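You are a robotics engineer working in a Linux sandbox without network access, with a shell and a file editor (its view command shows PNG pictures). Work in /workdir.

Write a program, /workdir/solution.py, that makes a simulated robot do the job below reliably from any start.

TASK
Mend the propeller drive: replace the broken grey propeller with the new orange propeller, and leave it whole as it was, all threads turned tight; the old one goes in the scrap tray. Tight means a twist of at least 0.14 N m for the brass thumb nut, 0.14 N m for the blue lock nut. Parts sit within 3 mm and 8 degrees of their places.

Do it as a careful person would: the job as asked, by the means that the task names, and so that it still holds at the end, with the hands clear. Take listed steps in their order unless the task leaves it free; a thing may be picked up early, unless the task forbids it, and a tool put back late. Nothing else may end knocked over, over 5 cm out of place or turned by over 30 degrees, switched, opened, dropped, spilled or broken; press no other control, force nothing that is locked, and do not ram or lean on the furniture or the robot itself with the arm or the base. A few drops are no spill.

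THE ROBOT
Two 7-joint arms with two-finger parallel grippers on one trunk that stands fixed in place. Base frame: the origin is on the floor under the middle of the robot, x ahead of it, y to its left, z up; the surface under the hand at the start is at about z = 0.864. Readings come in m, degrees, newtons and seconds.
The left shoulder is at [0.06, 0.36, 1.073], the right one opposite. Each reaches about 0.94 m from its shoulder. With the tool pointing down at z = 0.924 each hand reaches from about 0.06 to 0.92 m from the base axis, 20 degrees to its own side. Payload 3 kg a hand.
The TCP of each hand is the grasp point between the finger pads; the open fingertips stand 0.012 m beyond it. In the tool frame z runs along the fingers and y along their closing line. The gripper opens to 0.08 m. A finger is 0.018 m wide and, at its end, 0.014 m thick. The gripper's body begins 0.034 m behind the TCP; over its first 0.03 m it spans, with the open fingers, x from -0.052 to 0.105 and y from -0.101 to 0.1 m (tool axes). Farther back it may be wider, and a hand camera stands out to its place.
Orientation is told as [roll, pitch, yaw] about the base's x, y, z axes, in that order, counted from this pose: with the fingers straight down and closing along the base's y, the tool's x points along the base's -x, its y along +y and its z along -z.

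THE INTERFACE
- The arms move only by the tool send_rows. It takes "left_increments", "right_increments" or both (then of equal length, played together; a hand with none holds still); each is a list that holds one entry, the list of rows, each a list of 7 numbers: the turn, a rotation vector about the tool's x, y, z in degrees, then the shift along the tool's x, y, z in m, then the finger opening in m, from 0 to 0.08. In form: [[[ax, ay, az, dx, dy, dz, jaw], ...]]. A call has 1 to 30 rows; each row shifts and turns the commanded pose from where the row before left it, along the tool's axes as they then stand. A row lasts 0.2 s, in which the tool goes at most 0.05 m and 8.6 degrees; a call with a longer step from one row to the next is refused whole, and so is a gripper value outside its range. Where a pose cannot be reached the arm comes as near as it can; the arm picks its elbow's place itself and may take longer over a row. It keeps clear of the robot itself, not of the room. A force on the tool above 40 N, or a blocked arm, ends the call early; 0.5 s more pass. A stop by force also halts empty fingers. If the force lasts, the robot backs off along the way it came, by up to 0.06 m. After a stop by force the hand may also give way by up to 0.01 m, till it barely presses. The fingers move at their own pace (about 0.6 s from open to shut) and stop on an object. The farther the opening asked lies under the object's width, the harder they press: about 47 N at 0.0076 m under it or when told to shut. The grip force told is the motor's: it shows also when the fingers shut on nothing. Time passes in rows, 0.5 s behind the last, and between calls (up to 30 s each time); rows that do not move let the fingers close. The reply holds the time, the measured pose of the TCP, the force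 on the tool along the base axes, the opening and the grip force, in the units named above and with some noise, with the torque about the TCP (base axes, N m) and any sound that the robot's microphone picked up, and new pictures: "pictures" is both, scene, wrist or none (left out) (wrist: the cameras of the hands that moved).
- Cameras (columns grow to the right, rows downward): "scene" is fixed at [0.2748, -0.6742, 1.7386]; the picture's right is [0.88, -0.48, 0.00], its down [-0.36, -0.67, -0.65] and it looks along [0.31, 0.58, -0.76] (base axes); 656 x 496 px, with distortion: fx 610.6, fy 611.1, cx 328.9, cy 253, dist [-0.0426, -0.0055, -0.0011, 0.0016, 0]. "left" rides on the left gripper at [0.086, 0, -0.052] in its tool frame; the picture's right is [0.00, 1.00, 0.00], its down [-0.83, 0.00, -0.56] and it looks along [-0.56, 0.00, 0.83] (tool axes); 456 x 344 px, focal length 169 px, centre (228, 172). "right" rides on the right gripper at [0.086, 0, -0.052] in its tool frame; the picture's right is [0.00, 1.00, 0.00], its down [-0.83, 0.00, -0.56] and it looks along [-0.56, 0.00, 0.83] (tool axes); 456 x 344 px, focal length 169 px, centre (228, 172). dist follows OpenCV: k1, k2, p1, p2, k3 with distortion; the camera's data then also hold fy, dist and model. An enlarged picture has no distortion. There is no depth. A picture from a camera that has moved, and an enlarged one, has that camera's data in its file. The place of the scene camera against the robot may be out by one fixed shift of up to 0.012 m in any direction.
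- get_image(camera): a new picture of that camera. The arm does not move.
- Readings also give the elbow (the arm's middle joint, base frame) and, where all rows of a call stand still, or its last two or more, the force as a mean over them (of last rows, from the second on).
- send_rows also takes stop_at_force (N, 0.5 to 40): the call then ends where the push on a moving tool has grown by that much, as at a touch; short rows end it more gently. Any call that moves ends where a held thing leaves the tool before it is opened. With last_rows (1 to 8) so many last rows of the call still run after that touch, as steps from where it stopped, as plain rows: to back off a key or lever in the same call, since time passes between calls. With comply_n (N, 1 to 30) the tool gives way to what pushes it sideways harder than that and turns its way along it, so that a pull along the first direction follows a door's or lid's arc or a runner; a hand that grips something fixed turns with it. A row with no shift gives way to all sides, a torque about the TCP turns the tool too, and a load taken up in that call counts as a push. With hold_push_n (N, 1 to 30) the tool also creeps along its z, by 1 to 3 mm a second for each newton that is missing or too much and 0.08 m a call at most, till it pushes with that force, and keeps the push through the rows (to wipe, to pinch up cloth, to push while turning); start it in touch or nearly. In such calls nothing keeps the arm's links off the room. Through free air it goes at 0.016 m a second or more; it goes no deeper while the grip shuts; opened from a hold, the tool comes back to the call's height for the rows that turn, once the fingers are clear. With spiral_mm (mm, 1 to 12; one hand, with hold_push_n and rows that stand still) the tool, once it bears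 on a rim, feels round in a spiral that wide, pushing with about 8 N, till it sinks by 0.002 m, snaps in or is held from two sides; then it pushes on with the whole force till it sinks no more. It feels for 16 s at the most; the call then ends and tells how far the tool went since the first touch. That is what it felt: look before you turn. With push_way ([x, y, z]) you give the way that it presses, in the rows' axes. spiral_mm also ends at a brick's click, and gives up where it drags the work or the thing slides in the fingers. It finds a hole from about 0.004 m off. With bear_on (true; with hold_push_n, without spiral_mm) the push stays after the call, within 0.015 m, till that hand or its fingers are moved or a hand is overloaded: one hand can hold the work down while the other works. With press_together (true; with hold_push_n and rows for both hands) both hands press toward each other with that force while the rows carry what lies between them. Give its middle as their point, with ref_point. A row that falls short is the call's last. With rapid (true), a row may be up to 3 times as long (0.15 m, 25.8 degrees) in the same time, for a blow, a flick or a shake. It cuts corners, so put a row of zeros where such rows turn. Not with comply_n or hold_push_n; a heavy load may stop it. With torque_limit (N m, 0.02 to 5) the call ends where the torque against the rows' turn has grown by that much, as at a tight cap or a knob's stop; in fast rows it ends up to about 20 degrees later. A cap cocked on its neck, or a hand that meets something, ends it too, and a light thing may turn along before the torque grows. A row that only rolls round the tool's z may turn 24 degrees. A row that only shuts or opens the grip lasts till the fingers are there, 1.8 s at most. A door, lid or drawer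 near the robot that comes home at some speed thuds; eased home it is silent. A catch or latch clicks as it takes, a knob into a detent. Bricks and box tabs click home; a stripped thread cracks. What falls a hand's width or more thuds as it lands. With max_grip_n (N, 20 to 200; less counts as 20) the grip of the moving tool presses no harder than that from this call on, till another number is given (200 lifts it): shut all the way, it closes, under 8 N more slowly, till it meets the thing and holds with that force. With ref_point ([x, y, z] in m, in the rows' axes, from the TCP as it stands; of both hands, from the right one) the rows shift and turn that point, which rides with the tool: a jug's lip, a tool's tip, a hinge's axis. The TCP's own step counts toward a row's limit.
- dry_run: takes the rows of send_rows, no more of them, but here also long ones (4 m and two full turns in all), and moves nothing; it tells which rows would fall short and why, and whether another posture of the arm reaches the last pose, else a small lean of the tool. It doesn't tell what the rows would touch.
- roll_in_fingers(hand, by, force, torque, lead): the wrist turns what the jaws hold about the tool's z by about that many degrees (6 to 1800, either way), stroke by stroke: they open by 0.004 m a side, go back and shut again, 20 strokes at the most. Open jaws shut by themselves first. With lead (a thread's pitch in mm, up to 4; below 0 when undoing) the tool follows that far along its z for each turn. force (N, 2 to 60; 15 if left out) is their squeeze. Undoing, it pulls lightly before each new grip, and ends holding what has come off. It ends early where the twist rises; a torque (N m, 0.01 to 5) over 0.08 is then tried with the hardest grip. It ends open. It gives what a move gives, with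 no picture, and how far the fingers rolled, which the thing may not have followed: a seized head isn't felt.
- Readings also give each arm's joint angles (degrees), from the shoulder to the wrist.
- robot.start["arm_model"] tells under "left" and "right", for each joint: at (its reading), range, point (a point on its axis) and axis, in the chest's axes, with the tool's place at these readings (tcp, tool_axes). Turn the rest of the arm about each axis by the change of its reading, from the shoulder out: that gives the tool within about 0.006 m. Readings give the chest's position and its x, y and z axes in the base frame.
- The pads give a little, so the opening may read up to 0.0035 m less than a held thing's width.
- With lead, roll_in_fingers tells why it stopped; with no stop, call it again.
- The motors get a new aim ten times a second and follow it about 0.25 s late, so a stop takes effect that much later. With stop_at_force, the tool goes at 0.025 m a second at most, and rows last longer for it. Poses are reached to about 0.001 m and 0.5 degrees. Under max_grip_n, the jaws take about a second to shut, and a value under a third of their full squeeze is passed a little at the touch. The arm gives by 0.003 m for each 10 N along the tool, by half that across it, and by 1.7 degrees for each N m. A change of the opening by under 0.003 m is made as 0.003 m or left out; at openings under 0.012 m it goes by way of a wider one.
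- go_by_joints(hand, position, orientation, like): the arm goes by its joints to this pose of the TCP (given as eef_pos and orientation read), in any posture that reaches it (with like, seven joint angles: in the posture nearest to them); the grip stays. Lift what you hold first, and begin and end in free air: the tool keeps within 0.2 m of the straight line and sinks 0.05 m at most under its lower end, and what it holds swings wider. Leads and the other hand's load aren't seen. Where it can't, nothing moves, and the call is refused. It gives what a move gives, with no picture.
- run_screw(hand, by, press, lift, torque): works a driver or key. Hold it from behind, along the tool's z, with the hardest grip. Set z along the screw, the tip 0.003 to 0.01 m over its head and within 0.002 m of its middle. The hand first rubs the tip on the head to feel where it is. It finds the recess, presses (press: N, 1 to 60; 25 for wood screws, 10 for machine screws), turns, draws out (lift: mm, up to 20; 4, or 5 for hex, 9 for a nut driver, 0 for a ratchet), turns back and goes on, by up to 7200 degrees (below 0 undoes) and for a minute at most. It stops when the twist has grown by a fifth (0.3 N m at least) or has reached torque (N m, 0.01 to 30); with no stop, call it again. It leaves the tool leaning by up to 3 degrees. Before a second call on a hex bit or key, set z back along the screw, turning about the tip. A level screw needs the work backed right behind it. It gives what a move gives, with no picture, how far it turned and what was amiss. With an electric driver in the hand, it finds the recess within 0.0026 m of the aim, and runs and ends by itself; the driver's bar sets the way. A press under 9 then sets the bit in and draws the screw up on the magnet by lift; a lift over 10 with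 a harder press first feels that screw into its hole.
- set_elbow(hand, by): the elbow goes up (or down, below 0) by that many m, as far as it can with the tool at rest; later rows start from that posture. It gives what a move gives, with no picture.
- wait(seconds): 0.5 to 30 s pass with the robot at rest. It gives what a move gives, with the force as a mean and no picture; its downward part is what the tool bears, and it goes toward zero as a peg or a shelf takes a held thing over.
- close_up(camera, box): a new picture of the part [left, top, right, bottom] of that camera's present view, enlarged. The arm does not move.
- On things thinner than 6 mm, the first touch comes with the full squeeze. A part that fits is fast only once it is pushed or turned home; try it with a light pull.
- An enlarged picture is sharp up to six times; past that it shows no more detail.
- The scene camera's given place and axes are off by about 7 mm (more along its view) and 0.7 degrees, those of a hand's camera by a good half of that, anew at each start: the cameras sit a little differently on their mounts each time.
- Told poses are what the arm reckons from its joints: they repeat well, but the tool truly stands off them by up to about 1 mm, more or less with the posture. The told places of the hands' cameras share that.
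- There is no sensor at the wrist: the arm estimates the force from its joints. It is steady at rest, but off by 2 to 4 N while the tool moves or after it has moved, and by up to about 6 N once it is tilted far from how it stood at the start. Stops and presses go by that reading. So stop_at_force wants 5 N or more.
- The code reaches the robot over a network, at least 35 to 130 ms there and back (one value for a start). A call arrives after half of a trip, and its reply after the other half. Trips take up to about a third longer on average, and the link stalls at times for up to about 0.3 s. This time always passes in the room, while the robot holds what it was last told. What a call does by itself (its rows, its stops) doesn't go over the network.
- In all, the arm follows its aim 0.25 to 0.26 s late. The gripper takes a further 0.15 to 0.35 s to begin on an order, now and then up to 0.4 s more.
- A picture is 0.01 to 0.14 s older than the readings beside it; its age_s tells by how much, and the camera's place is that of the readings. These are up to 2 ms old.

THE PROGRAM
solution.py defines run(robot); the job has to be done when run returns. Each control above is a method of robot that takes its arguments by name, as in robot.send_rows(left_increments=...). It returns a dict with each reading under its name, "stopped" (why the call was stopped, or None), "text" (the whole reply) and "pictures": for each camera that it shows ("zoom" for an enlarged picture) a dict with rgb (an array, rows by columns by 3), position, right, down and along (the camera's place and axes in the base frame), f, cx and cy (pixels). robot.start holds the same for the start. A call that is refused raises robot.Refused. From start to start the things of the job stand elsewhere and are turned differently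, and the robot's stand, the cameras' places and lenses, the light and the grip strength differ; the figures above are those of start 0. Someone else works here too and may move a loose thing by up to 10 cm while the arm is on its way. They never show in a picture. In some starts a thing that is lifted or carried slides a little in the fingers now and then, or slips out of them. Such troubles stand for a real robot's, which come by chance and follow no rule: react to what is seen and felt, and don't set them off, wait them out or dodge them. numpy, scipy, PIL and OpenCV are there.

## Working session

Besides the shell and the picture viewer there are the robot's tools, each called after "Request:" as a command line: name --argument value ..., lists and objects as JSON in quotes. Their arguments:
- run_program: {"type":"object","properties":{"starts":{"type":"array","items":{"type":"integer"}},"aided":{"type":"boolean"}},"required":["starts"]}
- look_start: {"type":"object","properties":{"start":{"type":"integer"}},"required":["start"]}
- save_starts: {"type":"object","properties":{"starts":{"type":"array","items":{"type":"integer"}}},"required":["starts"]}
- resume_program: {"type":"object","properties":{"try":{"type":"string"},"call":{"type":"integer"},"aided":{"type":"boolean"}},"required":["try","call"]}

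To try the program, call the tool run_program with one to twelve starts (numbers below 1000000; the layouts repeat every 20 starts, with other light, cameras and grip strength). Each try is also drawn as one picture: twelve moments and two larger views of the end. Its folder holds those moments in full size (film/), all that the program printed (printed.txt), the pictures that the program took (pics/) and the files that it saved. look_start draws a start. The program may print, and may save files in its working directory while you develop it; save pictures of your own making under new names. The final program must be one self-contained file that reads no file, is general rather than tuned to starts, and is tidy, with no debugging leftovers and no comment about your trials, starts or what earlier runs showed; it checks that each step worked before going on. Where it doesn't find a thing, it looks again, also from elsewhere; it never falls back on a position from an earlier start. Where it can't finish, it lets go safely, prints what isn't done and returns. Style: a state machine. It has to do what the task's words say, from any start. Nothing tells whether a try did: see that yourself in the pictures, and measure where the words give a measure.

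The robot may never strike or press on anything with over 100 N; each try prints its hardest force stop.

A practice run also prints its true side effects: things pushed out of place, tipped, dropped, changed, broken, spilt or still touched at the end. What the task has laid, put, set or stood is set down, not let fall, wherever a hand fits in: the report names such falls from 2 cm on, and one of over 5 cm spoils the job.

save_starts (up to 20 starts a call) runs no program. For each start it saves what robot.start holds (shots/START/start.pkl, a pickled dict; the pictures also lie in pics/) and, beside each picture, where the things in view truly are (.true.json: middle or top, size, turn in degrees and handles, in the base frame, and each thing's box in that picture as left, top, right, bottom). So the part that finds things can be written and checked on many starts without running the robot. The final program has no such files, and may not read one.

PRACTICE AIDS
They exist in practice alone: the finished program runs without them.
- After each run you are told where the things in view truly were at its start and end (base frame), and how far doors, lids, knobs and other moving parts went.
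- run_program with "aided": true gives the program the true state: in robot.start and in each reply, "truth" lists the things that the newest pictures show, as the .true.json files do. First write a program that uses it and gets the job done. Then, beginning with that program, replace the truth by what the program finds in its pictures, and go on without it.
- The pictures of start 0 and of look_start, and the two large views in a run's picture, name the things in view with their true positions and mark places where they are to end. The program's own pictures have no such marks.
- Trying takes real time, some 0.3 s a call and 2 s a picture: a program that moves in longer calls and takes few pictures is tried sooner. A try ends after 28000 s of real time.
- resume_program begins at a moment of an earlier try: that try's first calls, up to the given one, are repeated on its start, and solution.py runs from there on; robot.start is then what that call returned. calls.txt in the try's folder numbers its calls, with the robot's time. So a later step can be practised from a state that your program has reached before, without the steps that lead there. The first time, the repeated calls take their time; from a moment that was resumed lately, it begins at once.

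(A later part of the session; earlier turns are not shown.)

```bash
cd /workdir && cat src/c_job.py
```

```text
# --------------------------------------------------------------------------------------- the job

SHAFT_TIP = 0.043        # heights over the backplate
TRAVEL = 0.105
OVERVIEW = BENCH + 0.28  # height from which a lost part is looked for
TRAY_FLOOR = BENCH + 0.004
BERTH = 0.03             # that hand and load give other things sideways
ROOMY = 0.005            # a gap by the hand that is wide enough
ENTRY = 0.06             # the last stretch to a loose part, which goes along the fingers
PITCH = 0.00125
ADVANCE = PITCH * STROKE / 360
THREAD = 6 * PITCH       # how far a nut is screwed on
TIGHT = 0.16             # N m, with a margin over what is asked
LOOKOUTS = [(0, 0), (0, 180), (0.15, -60), (-0.15, 60), (0.3, 0), (-0.3, 0), (0.15, 120), (-0.15, -120),
            (0.55, 0), (-0.55, 0), (0.4, -100), (-0.4, 100), (0.8, 0), (-0.8, 0)]   # shift along the bench, yaw
MAX_SETBACKS = 8         # in one step
MAX_STATES = 40


@dataclass(eq=False)
class Part:
    """A part of the drive: its build, how it is handled, and what is known of its whereabouts."""
    name: str
    shape: Shape
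    side_shape: Shape           # as it looks on its side, or askew
    radius: float
    thickness: float
    foot: float                 # height of its seat over the backplate
    hang: float                 # from the TCP down to its foot, when held
    widths: tuple               # between which the fingers stand on it
    opening: float              # of the fingers when clear of it
    parking: float              # how far from the drive it is parked
    blades: float = 0.0         # how far they reach beyond the radius
    pitches: tuple = (-20, 40)  # how far the hand can pitch on it before it meets the bench
    clearance: float = 0.02     # under it when it is carried; allows for a slide in the fingers
    seated_top: float = None    # as felt before it was taken off
    place: np.ndarray = None    # off the drive
    angle: float = 0.0
    lying: bool = False         # on its side, or askew
    loose: bool = False         # has yet to be screwed tight or snapped home
    upright_at: float = 0.0     # the hand's pitch at which it stands upright in the present grip
    held_at: float = 0.0        # how far ahead of its middle the fingers have it


def ring(name, contrast, radius, thickness, **handling):
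    on_edge = lying_shape([(radius, 0), (radius, thickness)], thickness / 2, contrast)
    return Part(name, ring_shape(radius, thickness, contrast), on_edge, radius, thickness, hang=0.0134,
                widths=(2 * radius - 0.005, 2 * radius + 0.001), opening=2 * radius + 0.016, **handling)


def propeller(name, contrast, stations, **handling):
    level, askew = (propeller_shape(contrast, 0, stations, tilt=tilt) for tilt in (0, 20))
    return Part(name, level, askew, HUB, 0.012, foot=0, widths=(0.0245, 0.034), parking=0.2,
                blades=BLADE_TIP - HUB, **handling)


class Grip(NamedTuple):
    """A pose of the hand on a part."""
    place: np.ndarray
    yaw: float
    pitch: float = 0.0


class State(Enum):
    SURVEY = auto()
    MEASURE = auto()
    NEXT_STEP = auto()
    TAKE_OFF = auto()
    PICK_UP = auto()
    PARK = auto()
    SCRAP = auto()
    MOUNT = auto()
    SEAT = auto()
    TURN_OVER = auto()
    MAKE_ROOM = auto()
    RECOVER = auto()
    SEARCH = auto()
    GIVE_UP = auto()
    CLEAR = auto()
    DONE = auto()


class Job:
    """The state machine. Each state is the method of its name, which returns the next state."""

    def __init__(self, robot):
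        self.robot = robot
        self.arms = [Arm(robot, 'left'), Arm(robot, 'right')]
        self.cone = Part('spinner cone', CONE_SHAPE, lying_shape(CONE, 0.028, GREY, droop=28), 0.029, 0.074,
                         foot=0, hang=0.074 - PALM, widths=(0.036, 0.061), opening=WIDE_OPEN, parking=0.64,
                         pitches=(-32, 60), clearance=0.034)
        self.blue = ring('blue lock nut', BLUE, 0.0118, 0.011, foot=0.028, parking=0.44)
        self.brass = ring('brass thumb nut', BRASS, 0.0133, 0.011, foot=0.017, parking=0.36)
        self.washer = ring('washer', GREY, 0.0135, 0.005, foot=0.012, parking=0.28)
        self.old = propeller('old propeller', GREY, 3, hang=0.0138, opening=0.042)
        self.new = propeller('new propeller', ORANGE, 5, hang=0.0145, opening=0.044)
        self.nuts, self.propellers = (self.blue, self.brass), (self.old, self.new)
        self.rings = [self.blue, self.brass, self.washer]
        self.kept = [self.cone, *self.rings]
        self.steps = self.plan([*self.kept, self.old])
        self.part = self.goal = self.arm = None   # of the step at hand
        self.worker = self.helper = None          # the arm on the tray's side, and the other one
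        self.tray = self.bench = self.blades = None
        self.plate = PLATE
        self.setbacks = self.states = 0
        self.blocked = []                         # grips in which the hand did not get the part
        self.bad_spots = []                       # the stand, and where a part could not be set down

    def run(self, state=State.SURVEY):
        while state is not State.DONE:
            self.states += 1
            ending = state in (State.GIVE_UP, State.CLEAR)
            if not ending and (self.setbacks > MAX_SETBACKS or self.states > MAX_STATES):
                state, ending = State.GIVE_UP, True
            try:
                state = getattr(self, state.name.lower())()
            except (Setback, self.robot.Refused) as setback:
                print(f'{state.name}: {setback}')
                self.setbacks += 1
                if ending:
                    state = State.CLEAR if state is State.GIVE_UP else State.DONE
                else:
                    state = State.RECOVER if self.part else State.SURVEY

    def plan(self, parts):
        """The steps that put these parts aside, one after the other, and then build the drive up."""
        return ([(part, State.SCRAP if part is self.old else State.PARK) for part in parts]
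                + [(part, State.MOUNT) for part in (self.new, *reversed(self.kept))])

    def on_shaft(self):
        """The other parts that are on the shaft, from the top down."""
        return [part for part in (*self.kept, *self.propellers) if part.place is None and part is not self.part]

    # States

    def survey(self):
        """Find the drive, the tray and the new propeller; each new attempt looks from elsewhere."""
        x, y, height = [(0.52, 0.26, 0.36), (0.58, 0.32, 0.32), (0.54, 0.38, 0.36)][self.setbacks % 3]
        for arm in self.arms:
            arm.travel((x, y * arm.sign), BENCH + height, 0, WIDE_OPEN)
        views = [arm.look() for arm in self.arms]
        drive = locate(views, DRIVE_SHAPE, at((0.7, 0), PLATE), (0.22, 0.4))
        if drive.colour < 0.3:
            raise Setback('the drive is not in sight')
        for arm in self.arms:
            arm.shaft = drive.place

        def sight(shape, height, name):
            found = best(locate([view], shape, at((0.7, 0.33 * arm.sign), height), (0.2, 0.33))
                         for arm, view in zip(self.arms, views))
            if found.colour < 0.4 or found.edges < 0.28:
                raise Setback(f'the {name} is not in sight')
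            return found

        self.tray = sight(TRAY_SHAPE, BENCH, 'scrap tray')
        self.new.place, self.new.angle = sight(self.new.shape, STAND, self.new.name)[:2]
        self.bad_spots = [self.new.place]
        self.worker, self.helper = self.arms if self.tray.place[1] > drive.place[1] else self.arms[::-1]
        self.bench = BenchMap(views)
        return State.MEASURE

    def measure(self):
        """Each hand looks at the cone from two sides, which gives the shaft and its camera's error."""
        for arm in (self.helper, self.worker):
            self.use(arm)
            sights = self.look_from_both_sides(self.cone, arm.shaft)
            if not all(found.convincing for found, _, _ in sights):
                raise Setback('the cone is not seen from close by')
            arm.shaft = at(np.mean([found.place for found, _, _ in sights], 0), PLATE)
            error = np.mean([axes.T @ (found.place - arm.shaft) for found, _, axes in sights], 0)
            arm.lens_shift = arm.lens_shift - error
        arm.turn_to(0)
        found = locate([arm.look(arm.shaft, 0.11)], BLADES_SHAPE, arm.shaft, (0, 0))
        if not found.convincing:
            raise Setback('the old propeller is not in sight')
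        self.blades = self.old.angle = found.angle
        return State.NEXT_STEP

    def next_step(self):
        if self.part:
            self.steps.pop(0)
        if not self.steps:
            print('The propeller is replaced.')
            return State.CLEAR
        self.part, self.goal = self.steps[0]
        self.setbacks, self.states, self.blocked = 0, 0, []
        if self.arm.twist > 30:
            self.rest(self.arm)
        if self.steps[0] == (self.new, State.MOUNT):
            self.use(self.helper)
            self.centre_on_shaft(self.plate + SHAFT_TIP - 0.004, 0.022)
        return State.TAKE_OFF if self.part.place is None else State.PICK_UP

    def take_off(self):
        """Lift the topmost part off the shaft; a nut is undone first."""
        part = self.part
        arm = self.use(self.helper if part is self.new else self.worker)
        if part is self.old:
            self.find_tray()
        top = self.feel_top()
        if part.seated_top is None:
            if abs(top - self.plate - part.foot - part.thickness) > (0.008 if part is self.cone else 0.003):
                raise Setback(f'the {part.name} is not felt in its seat')
            part.seated_top = top
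            if part in (self.cone, self.blue):
                self.plate = top - part.foot - part.thickness
        if part is self.blue:
            self.centre_on_shaft(top - part.thickness + part.hang, part.opening)
        self.reach_around(top)
        part.upright_at, part.held_at, part.lying, part.loose = 0, 0, False, part in (self.cone, *self.nuts)
        if part in self.nuts:
            self.unscrew()
        else:
            arm.grip(part)
        arm.go(at(arm.shaft, arm.aim[2] + 0.014), step=0.002 if part is self.cone else 0.005)
        arm.go(at(arm.shaft, self.over_tip()), step=0.01)
        if self.goal is State.MOUNT:
            return State.TURN_OVER if part in self.nuts else State.PARK
        return self.goal

    def pick_up(self):
        """Take the loose part from where it lies now; unless it is held well, it is set down again."""
        part = self.part
        if part is self.old:
            self.find_tray()
        self.hover_over_part()
        arm, grip = self.arm, self.choose_grip()
        if self.room(grip) < -0.008 and self.by_drive(part.place) and self.on_shaft():
            return State.MAKE_ROOM
        part.upright_at, part.held_at = grip.pitch, (grip.place - part.place) @ heading(grip.yaw)
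        in_line = abs(wrap(grip.yaw - part.angle, 180)) < 15
        if part.lying and in_line and (part in self.rings or part is self.cone and grip.pitch):
            part.upright_at = part.pitches[int(grip.pitch <= 0)]
        part.lying |= bool(grip.pitch) or abs(part.held_at) > 0.002
        self.blocked.append(grip)
        self.reach_for(grip)
        if not part.lying:
            self.blocked.pop()
        force = 20 if abs(part.held_at) > HUB else 200   # a blade rolls in the fingers
        part.lying |= not arm.grip(part, part.lying or part in self.propellers, force)
        self.blocked = []
        arm.back_off(ENTRY if grip.pitch else 0.025, step=0.007)
        arm.tilt = (0.7 * arm.tilt[0], grip.pitch)
        slots_unseen = part is self.cone and self.by_drive(part.place)
        return State.PARK if part.lying or slots_unseen else self.goal

    def park(self):
        """Stand the held part on a bare place of the bench, and see that it stands there."""
        self.set_down()
        self.hover_over_part()
        return State.NEXT_STEP if self.goal is State.PARK and not self.part.lying else State.PICK_UP

    def scrap(self):
        """Lay the old propeller in the tray, and see that the tray is still under it."""
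        arm, part, floor = self.arm, self.part, TRAY_FLOOR + self.part.hang
        middle = at(self.tray.place, floor)
        self.carry(middle + 0.028 * UP, arm.yaw_along(self.tray.angle, middle))
        if not arm.feel_down(floor - 0.008) or arm.position[2] > floor + 0.013:
            raise Setback('the floor of the tray is not felt')
        part.angle = arm.yaw
        self.let_go(at(middle, TRAY_FLOOR))
        self.find_tray()
        if not self.in_tray(part.place, (0.115, 0.015)):
            raise Setback(f'the {part.name} is not in the tray')
        return State.NEXT_STEP

    def mount(self):
        """Lower the held part over the shaft and let go once it cannot fall off."""
        arm, part = self.arm, self.part
        yaw = arm.yaw_along(self.blades, arm.shaft)
        self.carry(at(arm.shaft, self.over_tip()) + self.lean_offset(yaw), yaw)
        seated = self.plate + part.foot + part.hang
        if part is self.cone:
            arm.arrive(at(arm.shaft, seated + 0.028), step=0.008)
        arm.feel_down(seated - 0.005, step=0.003, force=6)
        if part is self.cone:
            part.loose = not self.snap_cone()
        elif not self.is_on_shaft():
            arm.send(shift_row(0) * 5, hold_push_n=8, spiral_mm=5)
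            arm.feel_down(seated - 0.005, step=0.003, force=6)
            if not self.is_on_shaft():
                raise Setback(f'the {part.name} does not go onto the shaft')
        self.let_go(None)
        return State.SEAT

    def seat(self):
        """Feel whether the part on the shaft is home, and bring it there if it is not."""
        arm, part = self.use(self.worker), self.part
        home = self.old.seated_top if part is self.new else part.seated_top
        for _ in range(4):
            top = self.feel_top()
            if top < home - 0.003:
                raise Setback(f'the {part.name} is not on the shaft')
            if top < home + (0.0025 if part is self.new else 0.0012) and not part.loose:
                return State.NEXT_STEP
            self.reach_around(top + 0.001)
            misfit = False
            if part in self.nuts:
                self.screw_down(top - home)
                part.loose = not any(self.is_tight() for _ in range(3))
                misfit = part.loose and top < home + THREAD / 3 and arm.grip(part) and self.comes_off(0.003)
            elif part is self.cone:
                arm.grip(part)
                misfit = part.loose = not self.snap_cone()
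            else:
                arm.grip(part)
                self.twist_down()
            self.let_go(None)
            if misfit:
                print(f'The {part.name} does not take hold: it is taken off to be fitted anew.')
                return State.TAKE_OFF
        raise Setback(f'the {part.name} does not go home')
< truncated lines 315-615 >
....012) if part.lying]
            choices.append((min(map(self.room, [grip, *later])), grip))
            if choices[-1][0] >= ROOMY:
                break
        if not choices:
            raise Setback(f'there is no free place for the {part.name}')
        return max(choices, key=lambda choice: choice[0])[1]

    def obstacles(self):
        """Points on the drive, the tray's rim and the other parts."""
        on_drive = [*self.arm.shaft, self.blades]
        drive = [revolved(COWL, 18, 30), rectangle(0.06, 0.06, COWL[0, 1], 48), grid([0], [0], [0.02, SHAFT_TIP])]
        points = [placed(np.concatenate(drive), on_drive), placed(TRAY_RIM, [*self.tray.place, self.tray.angle])]
        for part in {*self.kept, *self.propellers} - {self.part}:
            if part in self.propellers:
                blades = grid(np.linspace(-BLADE_TIP, BLADE_TIP, 26), [-0.012, 0, 0.012], [0.01])
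                points.append(placed(blades, on_drive if part.place is None else [*part.place, part.angle]))
            elif part.place is not None:
                profile = [(part.radius, 0), (part.radius, part.thickness), (0, part.thickness)]
                points.append(part.place + revolved(profile, 6, 12))
        return np.concatenate(points)

    def least_heights(self, places, yaw):
        """How low the TCP may be at these places for hand and load to pass over everything."""
        part, points, gap = self.part, self.obstacles(), 0.018
        length, bottom = part.radius + part.blades + abs(part.held_at), part.hang + part.clearance
        bottom += 0.5 * part.blades * part.lying
        load = [(-length, -part.radius, 0), (length, part.radius, bottom - gap)]
        low, high = np.array([*hand_boxes(2 * part.radius), load]).swapaxes(0, 1)
        local = ((points - places[:, None]) @ tool_axes(yaw))[:, :, None]
        under = ((low - BERTH < local) & (local < high + BERTH))[..., :2].all(3)
        uneven = (self.bench.bare_at(places) < part.radius) | (self.arm is self.helper)
        return np.maximum(BENCH + bottom + 0.025 * uneven, (under * (points[:, 2:] + high[:, 2] + gap)).max((1, 2)))

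    def way_past_tray(self, start, end):
        """Corners of a way that leads along the tray's side rather than over it."""
        along, across = heading(self.tray.angle + np.array([0, 90]))
        side = min((self.tray.place + sign * 0.125 * across for sign in (-1, 1)), key=lambda p: abs(p[0] - 0.72))
        corners = [] if self.in_tray(end) else [side - 0.16 * along, side + 0.16 * along]
        corners = [corner for corner in corners if ((corner - start) @ along) * ((end - corner) @ along) > 0]
        return [start, *sorted(corners, key=lambda corner: distance(corner, start)), end]

    def room(self, grip):
        """The least gap to other things, or to the end of the arm's reach, on the hand's way to this grip.

        It counts as smaller for each time that a grip like this has failed.
        """
        axes, boxes, others = tool_axes(grip.yaw, (0, grip.pitch)), hand_boxes(self.part.opening), self.obstacles()
        entry = grip.place - ENTRY * axes[:, 2]
        way = polyline([grip.place, entry, at(entry, self.plate + TRAVEL if grip.pitch else BENCH + 0.16)], 10)
        local = ((others - way[:, None]) @ axes)[:, :, None]
        gap = min(np.maximum(boxes[:, 0] - local, local - boxes[:, 1]).max(3).min(),
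                  np.linalg.norm(others - self.arm.wrist_joint(grip.place, axes[:, 2]), axis=1).min() - FOREARM)
        stretch = np.linalg.norm(way - WRIST * axes[:, 2] - self.arm.shoulder, axis=1).max()
        failures = sum(abs(wrap(grip.yaw - tried.yaw)) < 35 and grip.pitch == tried.pitch
                       and distance(grip.place, tried.place) < 0.02 for tried in self.blocked)
        return min(gap, REACH + 0.006 - stretch, ROOMY) - 0.012 * failures

    def choose_grip(self):
        """The best grip on the loose part of those that leave room. The hand leans over a lying one's top."""
        arm, part = self.arm, self.part
        place, yaws = part.place + part.hang * UP, arm.yaws_along(part.angle, part.place)
        if part.lying and not part.blades:
            place = part.place + (part.side_shape.face[:, 2].mean() + 0.005) * UP
            grips = [Grip(place, yaw, part.pitches[int(abs(wrap(yaw - part.angle)) < 90)]) for yaw in yaws]
            grips += [Grip(place, yaw) for yaw in yaws]
            for turn in (0, 90, 70, 110, 50, 130) if part in self.rings else ():
                grips += [Grip(place, yaw, pitch) for pitch in (0, *part.pitches)
                          for yaw in arm.yaws_along(part.angle + turn, place)]
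        elif part is self.cone:
            yaws = arm.yaws_along(part.angle, place, 15) if self.by_drive(part.place) else yaws
            grips = [Grip(place + 0.004 * UP, yaw) for yaw in yaws]
        else:
            yaws = yaws if part.blades else arm.yaws_along(self.blades, place, 15)
            yaws.sort(key=lambda yaw: abs(yaw - arm.yaw_along(self.blades, arm.shaft)))
            shifts = (0, 0.04, -0.04) if part.blades else (0,)
            grips = [Grip(place + shift * heading(yaw) + 0.0015 * UP * (pitch != 0), yaw, pitch)
                     for pitch in (0, -18, 20, 40) for shift in shifts for yaw in yaws]
        grip = max(grips, key=lambda grip: self.room(grip) - 0.004 * (distance(grip.place, place) > 0))
        if part is self.cone or self.room(grip) > -0.002:
            return grip
        nudges = 0.5 * part.thickness * heading(grip.yaw + np.array([0, 180]) + 90 * bool(part.blades))
        return max([grip, *(grip._replace(place=grip.place + nudge) for nudge in nudges)], key=self.room)

    def reach_for(self, grip):
        """Bring the open fingers gently around the loose part. A ring is centred crosswise first."""
        arm, part, yaw = self.arm, self.part, grip.yaw
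        if part in self.rings and not part.lying:
            across = yaw + 90 * np.sign(arm.middle_yaw(grip.place) - yaw)
            if min(self.room(Grip(grip.place, angle)) for angle in np.linspace(across, yaw, 7)) > 0.002:
                yaw = across
        if grip.pitch:
            arm.rise_to(self.plate + TRAVEL)
        arm.tilt = (5 * np.sin(np.radians(yaw)) if part is self.new else 0, grip.pitch)
        target = grip.place + self.lean_offset(grip.yaw)
        entry = target - ENTRY * tool_axes(grip.yaw, arm.tilt)[:, 2]
        arm.arrive(at(entry, max(arm.aim[2], entry[2])), yaw, min(part.opening + 0.004, WIDE_OPEN))
        for stop in (entry, target):
            if arm.feel(stop, step=0.005) and np.linalg.norm(arm.position - target) > 0.006 + 0.004 * part.lying:
                raise Setback(f'the hand met something on its way to the {part.name}')
        if yaw != grip.yaw:
            arm.squeeze(20)
            arm.release(part.opening)
            arm.turn_to(grip.yaw)
        if part is self.cone and not part.lying:
            arm.feel_down(target[2] - 0.010)

    # Carrying

    def over_tip(self):
        """Height of the TCP at which the held part clears the shaft."""
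        return self.plate + SHAFT_TIP + self.part.hang + self.part.clearance

    def lean_offset(self, yaw):
        """From the middle of the held part to the TCP of a hand that leans sideways."""
        fingers = tool_axes(yaw, (self.arm.tilt[0], 0))[:, 2]
        return at((self.part.thickness / 2 - self.part.hang) * fingers, 0)

    def carry(self, target, yaw, pitch=0):
        """Take the held part to a place, no higher over the bench than the things on the way require."""
        arm, part, high = self.arm, self.part, self.over_tip()
        if pitch or arm.tilt[1] or abs(yaw - arm.yaw) > 15:
            arm.rise_to(high)
            arm.tilt = (arm.tilt[0], 0)
            arm.go(arm.within_reach(arm.aim, high))
            arm.go(arm.aim, yaw)
        if pitch:
            arm.go(at(target, high))
            arm.tilt = (0, pitch)
            arm.go(arm.aim)
            return arm.arrive(target, step=0.02)
        way = evenly(self.way_past_tray(at(arm.aim, BENCH), at(target, BENCH)), 0.01)
        heights = np.maximum(self.least_heights(way, arm.yaw), self.least_heights(way, yaw))
        way[:, 2] = (heights - 2 * distance(way[:, None], way)).max(1)
        arm.arrive(target, yaw, via=evenly(way, 0.047))

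    def set_down(self):
        """Stand the held part on a bare place of the bench; one that lay is tipped upright on the way."""
        arm, part = self.arm, self.part
        place, yaw, pitch = self.choose_spot()
        arm.tilt = (0, arm.tilt[1])
        try:
            self.carry(place + (part.clearance - 0.004 + 0.5 * part.blades * part.lying) * UP, yaw, pitch)
            highest = place[2] + 0.01 + part.thickness / 2 + 0.008 * part.lying
            if not arm.feel_down(BENCH + 0.002) or arm.position[2] > highest:
                raise Setback('the bench is not felt')
        except Setback:
            self.bad_spots += [place] if arm.load else []
            raise
        part.angle, part.lying = yaw, False
        self.let_go(at(place - part.held_at * heading(yaw), BENCH))

    def let_go(self, place):
        """Release the part at this place, or on the shaft, and draw the fingers back from it."""
        arm = self.arm
        arm.release(self.part.opening)
        self.part.place = place
        arm.back_off(ENTRY if abs(arm.tilt[1]) > 8 else 0.02)
        arm.tilt = (0, 0)

    # Work at the shaft

    def over_shaft(self, yaw, jaw):
        arm = self.arm
        if distance(arm.aim, arm.shaft) > 0.004:
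            arm.travel(arm.shaft, self.plate + TRAVEL, yaw, jaw)
        else:
            arm.go(at(arm.shaft, arm.aim[2]), yaw, jaw)

    def feel_top(self):
        """Height of the top of what sits on the shaft: felt with the palm or the fingertips."""
        arm, part = self.arm, self.part
        reach = -PALM if part is self.cone else FINGERTIPS
        seated = self.plate + part.foot + part.thickness + reach
        yaw = arm.yaw_along(self.blades, arm.shaft)
        self.over_shaft(yaw, WIDE_OPEN if part is self.cone else 0.016)
        arm.send(shift_row(arm.jaw))
        start = seated + (0.008 if self.goal is not State.MOUNT else 0.016)
        if arm.aim[2] > start and self.setbacks == 0:
            arm.arrive(at(arm.shaft, start), step=0.02)
        arm.feel_down(seated - 0.008)
        return arm.position[2] - reach

    def reach_around(self, top):
        """Bring the open fingers down beside the part on the shaft, whose top is at this height."""
        arm, part = self.arm, self.part
        if part is not self.cone:
            arm.go(at(arm.shaft, top + FINGERTIPS + 0.003), jaw=part.opening)
            arm.send(shift_row(part.opening))
            arm.go(at(arm.shaft, top - part.thickness + part.hang), step=0.008)

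    def centre_on_shaft(self, height, opening):
        """Close the fingers on the shaft in two directions: they draw the hand onto its line."""
        arm = self.arm
        yaw = arm.yaw_along(self.blades, arm.shaft)
        self.over_shaft(yaw, arm.jaw)
        arm.go(at(arm.shaft, height + 0.013), jaw=opening, step=0.02)
        arm.send(shift_row(opening))
        for yaw in (yaw, yaw + 90 * arm.sign):
            arm.arrive(at(arm.shaft, height), yaw, step=0.008)
            if arm.squeeze(30) < 0.004:
                raise Setback('the shaft is not felt')
            closing = heading(yaw + 90)
            arm.shaft = arm.shaft + closing * ((arm.position - arm.shaft) @ closing)
            arm.release(opening)

    def is_on_shaft(self):
        """Whether the held part is far down the shaft, or at least stopped by it when nudged aside."""
        arm, nudge = self.arm, 0.002
        if arm.position[2] < self.plate + SHAFT_TIP + self.part.hang - 0.008:
            return True
        reached = []
        for shift in (nudge, -2 * nudge, nudge):
            arm.send([[0, 0, 0, 0, shift, 0, 0]] + shift_row(0))
            reached.append(arm.position)
        return np.linalg.norm(reached[0] - reached[1]) < 1.2 * nudge

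    def unscrew(self):
        """Undo the nut stroke by stroke, till a light pull lifts it."""
        arm, part = self.arm, self.part
        arm.turn_to(arm.middle_yaw(arm.shaft) - STROKE / 2)
        for _ in range(14):
            arm.go(at(arm.shaft, arm.aim[2]))
            arm.grip(part)
            arm.send(roll_rows(0, -STROKE, -ADVANCE))
            if self.comes_off(0.003):
                return
            arm.load = None
            clear = arm.read('width') + 0.008
            arm.send(shift_row(clear) + roll_rows(clear, STROKE))
        raise Setback(f'the {part.name} does not come off')

    def screw_down(self, left):
        """Screw the nut down by this much, and on till the fingers slip."""
        arm, part = self.arm, self.part
        left = np.clip(left, 0, 2 * THREAD)
        seated = arm.aim[2] - left
        clear = 2 * part.radius + 0.008
        for stroke in range(int(np.ceil(left / ADVANCE + 0.7))):
            arm.turn_to(arm.middle_yaw(arm.shaft) + STROKE / 2, clear)
            arm.grip(part)
            push = 0.003 if stroke == 0 and left > THREAD / 2 else 0
            arm.send(shift_row(0, push) + roll_rows(0, STROKE, min(ADVANCE, arm.aim[2] - seated))
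                     + shift_row(0, -push))
            arm.release(clear)

    def is_tight(self):
        """Whether the nut between the open fingers stands the twist that is asked for."""
        arm = self.arm
        arm.go(at(arm.shaft, arm.aim[2]), arm.middle_yaw(arm.shaft) + 60)
        arm.reply = self.robot.roll_in_fingers(hand=arm.side, by=60, force=15, torque=TIGHT, lead=1000 * PITCH)
        arm.aim_as_measured()
        return 'rose to the torque' in (arm.reply['stopped'] or '')

    def twist_down(self):
        """Press the held part down lightly and turn it to and fro, so that it finds its way."""
        self.arm.send(roll_rows(0, 21, step=3) + roll_rows(0, -42, step=3) + roll_rows(0, 21, step=3),
                      hold_push_n=6)

    def snap_cone(self):
        """Push the held cone down till it snaps onto the backplate; tells whether it stands a light pull."""
        arm = self.arm
        home = self.cone.seated_top - PALM
        if arm.position[2] > home + 0.009:
            self.twist_down()
        for _ in range(14):
            arm.send(shift_row(0, 0.002))
            if 'snap' in arm.reply['text'] or arm.read('contact_force')[2] > 28:
                break
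        arm.go(at(arm.aim, arm.position[2] + 0.001), step=0.004)
        return not self.comes_off(0.002)

    def comes_off(self, pull):
        """Pull the held part up by this much; if it stays where it is, the hand goes back."""
        arm, before = self.arm, self.arm.position[2]
        arm.send(shift_row(0, -pull) + shift_row(0))
        if arm.position[2] > before + 0.6 * pull:
            return True
        arm.send(shift_row(0, pull))
        return False


def run(robot):
    Job(robot).run()
```

```bash
cd /workdir && cat > solution.py <<'EOF'
def run(robot):
    r = robot.get_image(camera='scene')
    for t in r.get('truth', []):
        print(t)
    r = robot.close_up(camera='scene', box=[330, 60, 520, 240])
EOF
tail -3 runs/042_start68/calls.txt; tail -3 runs/042_start73/calls.txt
```

```text
524 856.0 s send_rows
525 858.5 s send_rows
526 859.2 s send_rows
480 821.9 s send_rows
481 824.2 s send_rows
482 825.0 s send_rows
```

Request:
resume_program --try "042_start67" --call 612 --aided true

```text
start 67: the program ran to its end; ended at 1053 s after 2 calls; force stops 0; side effects: none; picture: runs/043_start67/film.png
truly, at the start (base frame, m): new orange propeller middle [0.63, -0.28, 0.89], turned -90.0 degrees; spinner cone middle [0.675, 0.02, 1.013], turned -90.0 degrees; broken grey propeller middle [0.675, 0.038, 0.982], turned -90.0 degrees; scrap tray top [0.645, 0.36, 0.868], turned -90.0 degrees
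truly, at the end (base frame, m): new orange propeller middle [0.675, 0.02, 0.982], turned 90.0 degrees; spinner cone middle [0.675, 0.02, 1.013], turned -89.0 degrees; broken grey propeller middle [0.647, 0.38, 0.874], turned -91.0 degrees; scrap tray top [0.645, 0.36, 0.868], turned -90.0 degrees; scrap tray middle [0.645, 0.36, 0.875], turned -90.0 degrees; propeller leaflet middle [0.817, -0.303, 0.997], turned -87.0 degrees
truly, parts that move: upper right workbench drawer slides from 0 (shut) to 300 (open) mm: 0 at the start, 0 to 0 on the way, 0 at the end; lower right workbench drawer slides from 0 (shut) to 300 (open) mm: 0 at the start, 0 to 0 on the way, 0 at the end; vice jaw slides from 0 (shut) to 80 (open) mm: 0 at the start, 0 to 0 on the way, 0 at the end; upper left workbench drawer slides from 0 (shut) to 300 (open) mm: 0 at the start, 0 to 0 on the way, 0 at the end; lower left workbench drawer slides from 0 (shut) to 300 (open) mm: 0 at the start, 0 to 0 on the way, 0 at the end; vice handle turns from 0 (shut) to 7200 (open) degrees: 0 at the start, 0 to 0 on the way, 0 at the end
{'name': 'new orange propeller', 'centre': [0.675, 0.02, 0.982], 'size': [0.254, 0.029, 0.012], 'yaw': 90.0, 'tilt': 0, 'foot_top_z': [0.976, 0.988]}
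{'name': 'spinner cone', 'centre': [0.675, 0.02, 1.013], 'size': [0.058, 0.058, 0.074], 'yaw': -89.0, 'tilt': 0, 'foot_top_z': [0.976, 1.05]}
{'name': 'broken grey propeller', 'centre': [0.647, 0.38, 0.874], 'size': [0.217, 0.029, 0.012], 'yaw': -91.0, 'tilt': 0, 'foot_top_z': [0.868, 0.88]}
{'name': 'scrap tray', 'top': [0.645, 0.36, 0.868], 'size': [0.28, 0.09], 'yaw': -90.0}
{'name': 'scrap tray', 'centre': [0.645, 0.36, 0.875], 'size': [0.29, 0.1, 0.022], 'yaw': -90.0, 'tilt': 0, 'foot_top_z': [0.864, 0.886]}
{'name': 'propeller leaflet', 'centre': [0.817, -0.303, 0.997], 'size': [0.42, 0.193, 0.265], 'yaw': -87.0, 'tilt': 0, 'foot_top_z': [0.864, 1.129]}
```

```bash
cd /workdir && sed -n 395,526p runs/042_start68/calls.txt | awk '{printf "%s | ", $0} END{print ""}'; ls runs/042_start68/pics | tail -30; ls runs/042_start68/film
```

```text
395 632.2 s send_rows | 396 633.0 s send_rows | 397 646.0 s roll_in_fingers | 398 646.7 s send_rows | 399 647.9 s send_rows | 400 649.0 s send_rows | 401 649.7 s send_rows | 402 650.5 s send_rows | 403 652.6 s send_rows | 404 653.8 s send_rows | 405 654.9 s send_rows | 406 656.3 s send_rows | 407 658.8 s send_rows | 408 660.1 s send_rows | 409 660.2 s close_up | 410 661.9 s send_rows | 411 662.6 s send_rows | 412 664.5 s send_rows | 413 667.5 s send_rows | 414 669.1 s send_rows | 415 670.5 s send_rows | 416 673.8 s send_rows | 417 676.7 s send_rows | 418 677.7 s send_rows | 419 678.8 s send_rows | 420 680.0 s send_rows | 421 681.1 s send_rows | 422 681.8 s send_rows | 423 682.6 s send_rows | 424 684.5 s send_rows | 425 685.7 s send_rows | 426 686.9 s send_rows | 427 687.9 s send_rows | 428 688.8 s send_rows | 429 690.8 s send_rows | 430 691.9 s send_rows | 431 695.3 s send_rows | 432 696.4 s send_rows | 433 699.4 s send_rows | 434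 700.3 s send_rows | 435 703.6 s send_rows | 436 705.1 s send_rows | 437 708.0 s send_rows | 438 709.0 s send_rows | 439 712.3 s send_rows | 440 713.5 s send_rows | 441 716.4 s send_rows | 442 717.5 s send_rows | 443 720.9 s send_rows | 444 722.0 s send_rows | 445 725.0 s send_rows | 446 726.1 s send_rows | 447 729.5 s send_rows | 448 730.9 s send_rows | 449 733.8 s send_rows | 450 735.0 s send_rows | 451 738.4 s send_rows | 452 739.5 s send_rows | 453 742.5 s send_rows | 454 743.4 s send_rows | 455 746.7 s send_rows | 456 748.2 s send_rows | 457 751.1 s send_rows | 458 752.2 s send_rows | 459 754.8 s send_rows | 460 756.2 s send_rows | 461 757.6 s send_rows | 462 758.7 s send_rows | 463 759.5 s send_rows | 464 760.2 s send_rows | 465 761.0 s send_rows | 466 762.4 s send_rows | 467 763.1 s send_rows | 468 763.9 s send_rows | 469 770.5 s send_rows | 470 771.7 s send_rows | 471 772.4 s send_rows | 472 773.2 s send_rows | 473 774.4 s send_rows | 474 775.6 s send_rows | 475 776.8 s send_rows | 476 777.6 s send_rows | 477 778.5 s send_rows | 478 780.5 s send_rows | 479 781.6 s send_rows | 480 784.9 s send_rows | 481 785.9 s send_rows | 482 788.4 s send_rows | 483 789.1 s send_rows | 484 801.8 s roll_in_fingers | 485 803.0 s send_rows | 486 804.3 s send_rows | 487 805.5 s send_rows | 488 806.3 s send_rows | 489 807.0 s send_rows | 490 809.2 s send_rows | 491 810.4 s send_rows | 492 811.3 s send_rows | 493 814.7 s send_rows | 494 816.0 s send_rows | 495 816.0 s close_up | 496 817.0 s send_rows | 497 817.8 s send_rows | 498 820.7 s send_rows | 499 822.3 s send_rows | 500 823.5 s send_rows | 501 825.3 s send_rows | 502 826.7 s send_rows | 503 831.4 s send_rows | 504 833.3 s send_rows | 505 836.0 s send_rows | 506 837.2 s send_rows | 507 837.9 s send_rows | 508 838.6 s send_rows |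 509 839.4 s send_rows | 510 840.1 s send_rows | 511 840.9 s send_rows | 512 841.6 s send_rows | 513 842.8 s send_rows | 514 843.7 s send_rows | 515 844.4 s send_rows | 516 846.0 s send_rows | 517 847.1 s send_rows | 518 847.9 s send_rows | 519 848.6 s send_rows | 520 849.4 s send_rows | 521 852.3 s send_rows | 522 853.5 s send_rows | 523 854.6 s send_rows | 524 856.0 s send_rows | 525 858.5 s send_rows | 526 859.2 s send_rows | 
076_zoom.json
076_zoom.png
079_zoom.json
079_zoom.png
082_zoom.json
082_zoom.png
100_zoom.json
100_zoom.png
189_zoom.json
189_zoom.png
264_zoom.json
264_zoom.png
288_zoom.json
288_zoom.png
291_left.json
291_left.png
313_left.json
313_left.png
331_zoom.json
331_zoom.png
334_zoom.json
334_zoom.png
362_zoom.json
362_zoom.png
384_zoom.json
384_zoom.png
458_zoom.json
458_zoom.png
548_zoom.json
548_zoom.png
00_0s.png
01_39s.png
02_79s.png
03_104s.png
04_148s.png
05_207s.png
06_287s.png
07_394s.png
08_544s.png
09_646s.png
10_756s.png
11_859s.png
```

View /workdir/runs/042_start68/film.png

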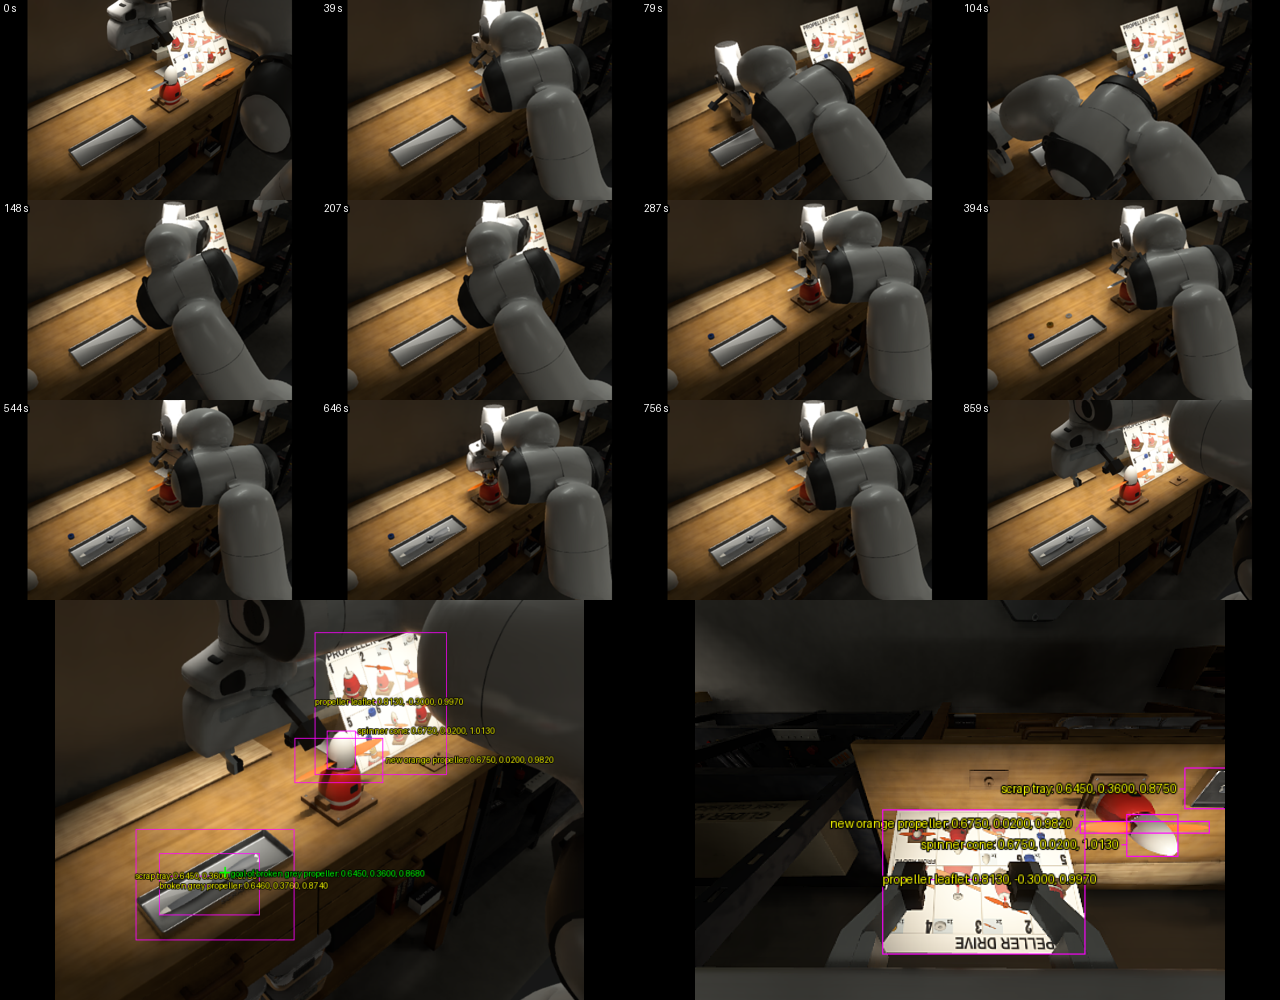

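```bash
cd /workdir && sed -n 312,620p src/c_job.py
```

```text
                print(f'The {part.name} does not take hold: it is taken off to be fitted anew.')
                return State.TAKE_OFF
        raise Setback(f'the {part.name} does not go home')

    def turn_over(self):
        """Pass the held nut to the other hand, which meets it head-on and so has it the other way up."""
        giver, taker, part = self.worker, self.helper, self.part
        meeting = at(giver.shaft + (-0.03, 0.2 * giver.sign, 0), OVERVIEW)
        toward_taker = heading(90 * taker.sign)
        facing = meeting + (2 * part.hang - part.thickness) * toward_taker
        giver.travel(meeting, OVERVIEW, -90 * giver.sign)
        try:
            giver.tilt, taker.tilt = (0, -90), (90 * taker.sign, 0)
            giver.arrive(meeting)
            taker.arrive(facing + 0.14 * toward_taker, 0, part.opening)
            taker.arrive(facing + 0.025 * toward_taker, step=0.02)
            if taker.feel(facing) and np.linalg.norm(taker.position - facing) > 0.004:
                raise Setback('the hands do not fit together')
            taker.grip(part)
            giver.release(part.opening)
            self.arm = taker
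        finally:
            taker.back_off(0.14, step=0.02)
            giver.back_off(0.1, step=0.02)
            for arm in (giver, taker):
                arm.tilt = (0, 0)
                arm.go(arm.aim)
        self.rest(giver)
        return State.MOUNT

    def make_room(self):
        """Plan anew: the shaft is bared first, since the blades keep the hand from the lost part."""
        print(f'The {self.part.name} lies too near to the propeller: that is taken off first.')
        self.steps, self.part = self.plan([*self.on_shaft(), self.part]), None
        return State.NEXT_STEP

    def recover(self):
        """Find out where the part is now, and take the step up from there."""
        arm, part = self.arm, self.part
        arm.tilt = tuple(turn_between(tool_axes(arm.yaw), arm.aim_axes)[:2])
        if not arm.load:
            arm.release(max(part.opening, arm.jaw))
        if arm.aim[2] < self.plate and abs(arm.tilt[1]) > 8:
            arm.back_off(ENTRY)
        arm.rise_to(self.plate + TRAVEL)
        for other in self.arms:
            if other is not arm or (arm.twist > 12 and not arm.load):
                self.rest(other)
        if arm.load:
            return State.PARK
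        arm.tilt = (0, 0)
        arm.go(arm.within_reach(arm.aim, arm.aim[2]))
        if part.place is None:
            part.place = at(arm.shaft, BENCH)
        if distance(part.place, arm.shaft) < 0.12:
            last, part.place = part.place, None
            self.use(self.worker)
            if self.feel_top() > self.plate + part.foot + part.thickness - 0.003:
                return State.SEAT if self.goal is State.MOUNT else State.TAKE_OFF
            part.place = last
        return State.SEARCH

    def search(self):
        """Look over the bench for the part, from above its last place and from ever farther off."""
        part, last = self.part, self.part.place
        for shift, angle in LOOKOUTS:
            middle = at((0.74, np.clip(last[1] + shift, *self.bench.ends + (0.15, -0.2))), BENCH)
            arm = self.use(self.arm_for(middle))
            above = arm.within_reach(middle - (0.05, 0, 0), OVERVIEW)
            arm.travel(above, OVERVIEW, arm.yaw_near(angle, above), WIDE_OPEN)
            if self.seen_on_bench(middle) or (distance(middle, self.tray.place) < 0.25 and self.seen_in_tray()):
                may_stay = part in self.rings and not (self.by_drive(part.place) or self.in_tray(part.place, -0.03))
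                return State.NEXT_STEP if self.goal is State.PARK and may_stay else State.PICK_UP
        print(f'The {part.name} is nowhere in sight.')
        return State.GIVE_UP

    def give_up(self):
        """Tell what is left to do, and set down what is held."""
        verbs = {State.PARK: 'take off', State.SCRAP: 'scrap', State.MOUNT: 'fit'}
        print('Not done: ' + '; '.join(f'{verbs[goal]} the {part.name}' for part, goal in self.steps))
        if self.arm and self.arm.load:
            self.set_down()
        return State.CLEAR

    def clear(self):
        for arm in self.arms:
            if arm.load:
                arm.feel_down(BENCH + FINGERTIPS, step=0.005)
                arm.release(arm.load.opening)
            self.rest(arm)
        return State.DONE

    # Arms

    def rest(self, arm):
        place, arm.tilt = at((0.5, 0.34 * arm.sign), BENCH + 0.36), (0, 0)
        with suppress(OutOfReach):
            arm.rise_to(self.plate + TRAVEL + 0.02)
            arm.go(place, 0)
        if arm.twist > 12:
            arm.untwist(place)

    def use(self, arm):
        if self.arm and self.arm is not arm:
            self.rest(self.arm)
        self.arm = arm
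        return arm

    def arm_for(self, place):
        """The worker, unless the place is a long way for it and nearer to the helper."""
        ways = [distance(place, arm.shoulder) for arm in (self.worker, self.helper)]
        return self.helper if ways[0] > max(ways[1], 0.77) else self.worker

    # Finding things

    def look_from_both_sides(self, part, place):
        """Two opposite close views of a part, in which the camera's errors cancel."""
        arm, sights = self.arm, []
        above = arm.within_reach(place, place[2] + 0.13)
        arm.travel(above, above[2], 0)
        for yaw in (0, -180 * arm.sign):
            if yaw:
                arm.arrive(above, yaw)
            view = arm.look(place + part.shape.face.mean(0), 0.062)
            options = dict(reach=(0.024, 0.024), free_depth=True, by_colour=not self.in_tray(place, -0.05))
            found = locate([view], part.shape, place, **options)
            if found.edges < 0.5 and part.blades:
                found = best([found, locate([view], part.side_shape, place, angles=np.arange(0, 360, 4), **options)])
            elif found.edges < 0.5:
                found = locate([view], part.shape, place, **dict(options, by_colour=False))
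            sights.append((found, view, arm.axes))
        return sights

    def find_tray(self):
        arm = self.use(self.worker)
        for shift in (0, 0.06, -0.06):
            above = arm.within_reach(self.tray.place + shift * heading(self.tray.angle), self.plate + TRAVEL)
            arm.travel(above, above[2], arm.yaw_along(self.tray.angle, above) + 90 * arm.sign, WIDE_OPEN)
            found = locate([arm.look()], TRAY_SHAPE, self.tray.place, (0.15, 0.15))
            if found.colour > 0.4 and found.edges > 0.25:
                self.tray = found
                return
        raise Setback('the scrap tray is not in sight')

    def by_drive(self, place):
        return distance(place, self.arm.shaft) < 0.22

    def in_tray(self, place, margins=0):
        offset = heading(self.tray.angle + np.array([0, 90])) @ (place - self.tray.place)
        return np.all(np.abs(offset) + margins < (0.142, 0.047))

    def hover_over_part(self):
        """Bring a hand right over the loose part and see exactly where that lies now."""
        part = self.part
        for leeway in (0.012, 0.012, 0.012, 0.02, 0.02, 0.02):
            expected = part.place
            self.use(self.worker if part is self.old else self.arm_for(expected))
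            steady = self.see_propeller() if part in self.propellers else self.see_round_part()
            if steady and distance(part.place, expected) < leeway:
                return
        raise Setback(f'the {part.name} is not found from close by')

    def see_propeller(self):
        """Update the loose propeller's place from two views; tells whether these agree."""
        arm, part = self.arm, self.part
        if distance(arm.aim, part.place) > 0.05:
            arm.travel(arm.within_reach(part.place, self.plate + TRAVEL), self.plate + TRAVEL, 0, part.opening)
        sights = self.look_from_both_sides(part, part.place)
        (first, _, _), (second, _, _) = sights
        if not (first.convincing or second.convincing):
            raise Setback(f'the {part.name} is not where it was')
        middle = part.shape.face.mean(0)
        place, gap = crossing([view.origin for _, view, _ in sights], [first.place + middle, second.place + middle])
        turn = wrap(second.angle - first.angle, 180)
        if gap > 0.015 or abs(turn) > 20:
            part.place, part.angle = at(best([first, second]).place, part.place[2]), best([first, second]).angle
            return False
        part.place = at(place, np.clip(place[2] - middle[2], BENCH, STAND + 0.003))
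        part.angle = first.angle + turn / 2
        doubted = part.lying
        part.lying = not (first.convincing and second.convincing and gap < 0.003 and abs(turn) < 3
                          and abs(place[2] - middle[2] - part.place[2]) < 0.004)
        return doubted or not part.lying

    def see_round_part(self):
        """Update the place of the cone or of a ring; tells whether it was seen well."""
        arm, part = self.arm, self.part
        by_drive = self.by_drive(part.place)
        slots_matter = part is self.cone and not (part.lying or by_drive)
        if slots_matter:
            yaw = arm.yaw_along(part.angle, part.place)
        else:
            yaw = arm.yaw_near(bearing(arm.shaft - part.place) if by_drive else 0, part.place)
        if by_drive or distance(arm.aim, part.place) > 0.08:
            arm.travel(arm.within_reach(part.place, self.plate + TRAVEL), self.plate + TRAVEL, yaw, part.opening)
        if not by_drive:
            arm.travel(arm.within_reach(part.place, BENCH + 0.105), BENCH + 0.105, yaw)
        view, found = self.examine(part.place, expected=True)
        if not found:
            raise Setback(f'the {part.name} is not where it was')
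        if part is not self.cone or part.lying or self.by_drive(part.place):
            return True
        angle, clearness = slot_angle(view, found.place)
        turn = wrap(angle - part.angle, 180) if clearness > 0.4 else 75
        part.angle += turn
        return slots_matter and abs(turn) < 4

    def examine(self, place, expected=False):
        """Look closely for the cone or ring near this place, and note how it stands or lies there."""
        part, on_wood, others = self.part, not self.in_tray(place), self.obstacles()
        place = at(place, BENCH if on_wood else TRAY_FLOOR)
        middle = part.shape.face.mean(0)
        view = self.arm.look(place + middle, 0.034 + 1.25 * part.radius)

        def match(shape, near, reach, **options):
            return locate([view], shape, near, (reach, reach), **options,
                          where=lambda poses: view.clear_of(others, poses[:, :3] + middle))

        found = upright = best(match(part.shape, place, 0.03, free_depth=part is self.cone, by_colour=by_colour)
                               for by_colour in {on_wood, False})
        if upright.edges < 0.75:
            near = at(place if part is self.cone else upright.place, place[2])
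            lying = best(match(part.side_shape, near, part.radius, angles=[angle], by_colour=on_wood)
                         for angle in range(0, 360, 15))
            if stands_out(view, part.side_shape, lying, 2 * part.radius):
                found = best([upright, lying])
        if found.score < 1.6 - 0.18 * expected:
            return view, None
        part.place, part.lying = at(found.place, place[2]), found is not upright
        if part.lying:
            part.angle = found.angle
        return view, found

    def seen_on_bench(self, middle):
        """Whether one of the best matches on the bare wood around this place is the part."""
        part, tried, others = self.part, [np.zeros(2)], self.obstacles()
        view, margin = self.arm.look(middle, 0.22), -0.03 if part is self.new else 0.006

        def untried(poses):
            fresh = np.all([distance(poses[:, :2], place) > 0.04 for place in tried], 0)
            return fresh & (self.bench.bare_at(poses) > margin) & view.clear_of(others, poses[:, :3] + 0.008 * UP)

        for _ in range(3):
            found = locate([view], part.shape, middle, (0.2, 0.2), where=untried)
            if found.colour > 0.25 and self.confirm(found):
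                return True
            tried.append(found.place[:2])
        return False

    def seen_in_tray(self):
        """Whether the part is in the tray or on its rim, where only its edges tell."""
        part, middle = self.part, at(self.tray.place, TRAY_FLOOR)
        if not part.blades:
            return any(self.examine(middle + along * heading(self.tray.angle))[1]
                       for along in (-0.11, -0.055, 0, 0.055, 0.11))
        view, angles = self.arm.look(middle, 0.19), self.tray.angle + np.arange(-24, 25, 4)
        reach = np.abs(placed(TRAY_RIM * (1.4, 0.8, 1), [0, 0, 0, self.tray.angle])).max(0)[:2]
        poses = [(part.shape, 0, 0), (part.side_shape, 0.012, 0), (part.side_shape, 0.012, 180)]
        return self.confirm(best(locate([view], shape, middle + rise * UP, reach, angles + turn, by_colour=False)
                                 for shape, rise, turn in poses))

    def confirm(self, found):
        """Whether a match from afar is the part; if so, its place is noted."""
        if self.part not in self.propellers:
            return self.examine(found.place)[1] is not None
        if found.convincing:
            self.part.place, self.part.angle = found[:2]
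        return found.convincing

    # Room for the hand

    def free_spots(self):
        """Places on the bare wood where the held part fits, each with a yaw; the handiest come first."""
        arm, part, places = self.arm, self.part, self.bench.places[::2, ::2].reshape(-1, 3)
        from_drive, stretch = distance(places, arm.shaft), distance(places, arm.shoulder)
        lack = (np.maximum(part.parking - from_drive, 0) + 8 * np.maximum(0.18 - from_drive, 0)
                + 0.3 * np.maximum(stretch - 0.66, 0) + 8 * np.maximum(stretch - 0.74, 0)
                + 2 * np.maximum(0.66 - places[:, 0], 0)
                + 8 * np.maximum(part.radius + 0.04 - self.bench.bare_at(places), 0)
                + 8 * np.maximum(self.bench.ends[0] + 0.14 - places[:, 1], 0))
        for other in self.kept:
            if other is not part and other.place is not None:
                apart = 0.22 if self.cone in (other, part) else 0.075
                lack += 2 * np.maximum(apart - distance(places, other.place), 0)
        others = KDTree(self.obstacles()[:, :2])
        for place in places[np.argsort(from_drive + 5 * lack)[:2000]]:
            if part in self.rings and not part.upright_at:
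                yaws = sorted(arm.yaws_along(arm.yaw, place, 15), key=lambda yaw: abs(yaw - arm.yaw))
            else:
                yaws = arm.yaws_along(90, place) + arm.yaws_along(0, place)
            for yaw in yaws:
                spine = place + np.linspace(-part.blades, part.blades, 11)[:, None] * heading(yaw)
                free = [self.bench.bare_at(spine), others.query(spine[:, :2])[0],
                        *(distance(spine, spot) - 0.05 for spot in self.bad_spots)]
                if np.min(free) > part.radius + 0.015:
                    yield place, yaw

    def choose_spot(self):
        """The grip in which to set the held part down, with room for the hand now and when it comes back."""
        part, choices = self.part, []
        for place, yaw in self.free_spots():
            middle = place + part.hang * UP
            grip = Grip(middle + part.held_at * heading(yaw), yaw, part.upright_at)
            later = [Grip(middle + drift * heading(yaw + 90), yaw) for drift in (-0.012, 0.012) if part.lying]
            choices.append((min(map(self.room, [grip, *later])), grip))
            if choices[-1][0] >= ROOMY:
                break
        if not choices:
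            raise Setback(f'there is no free place for the {part.name}')
```

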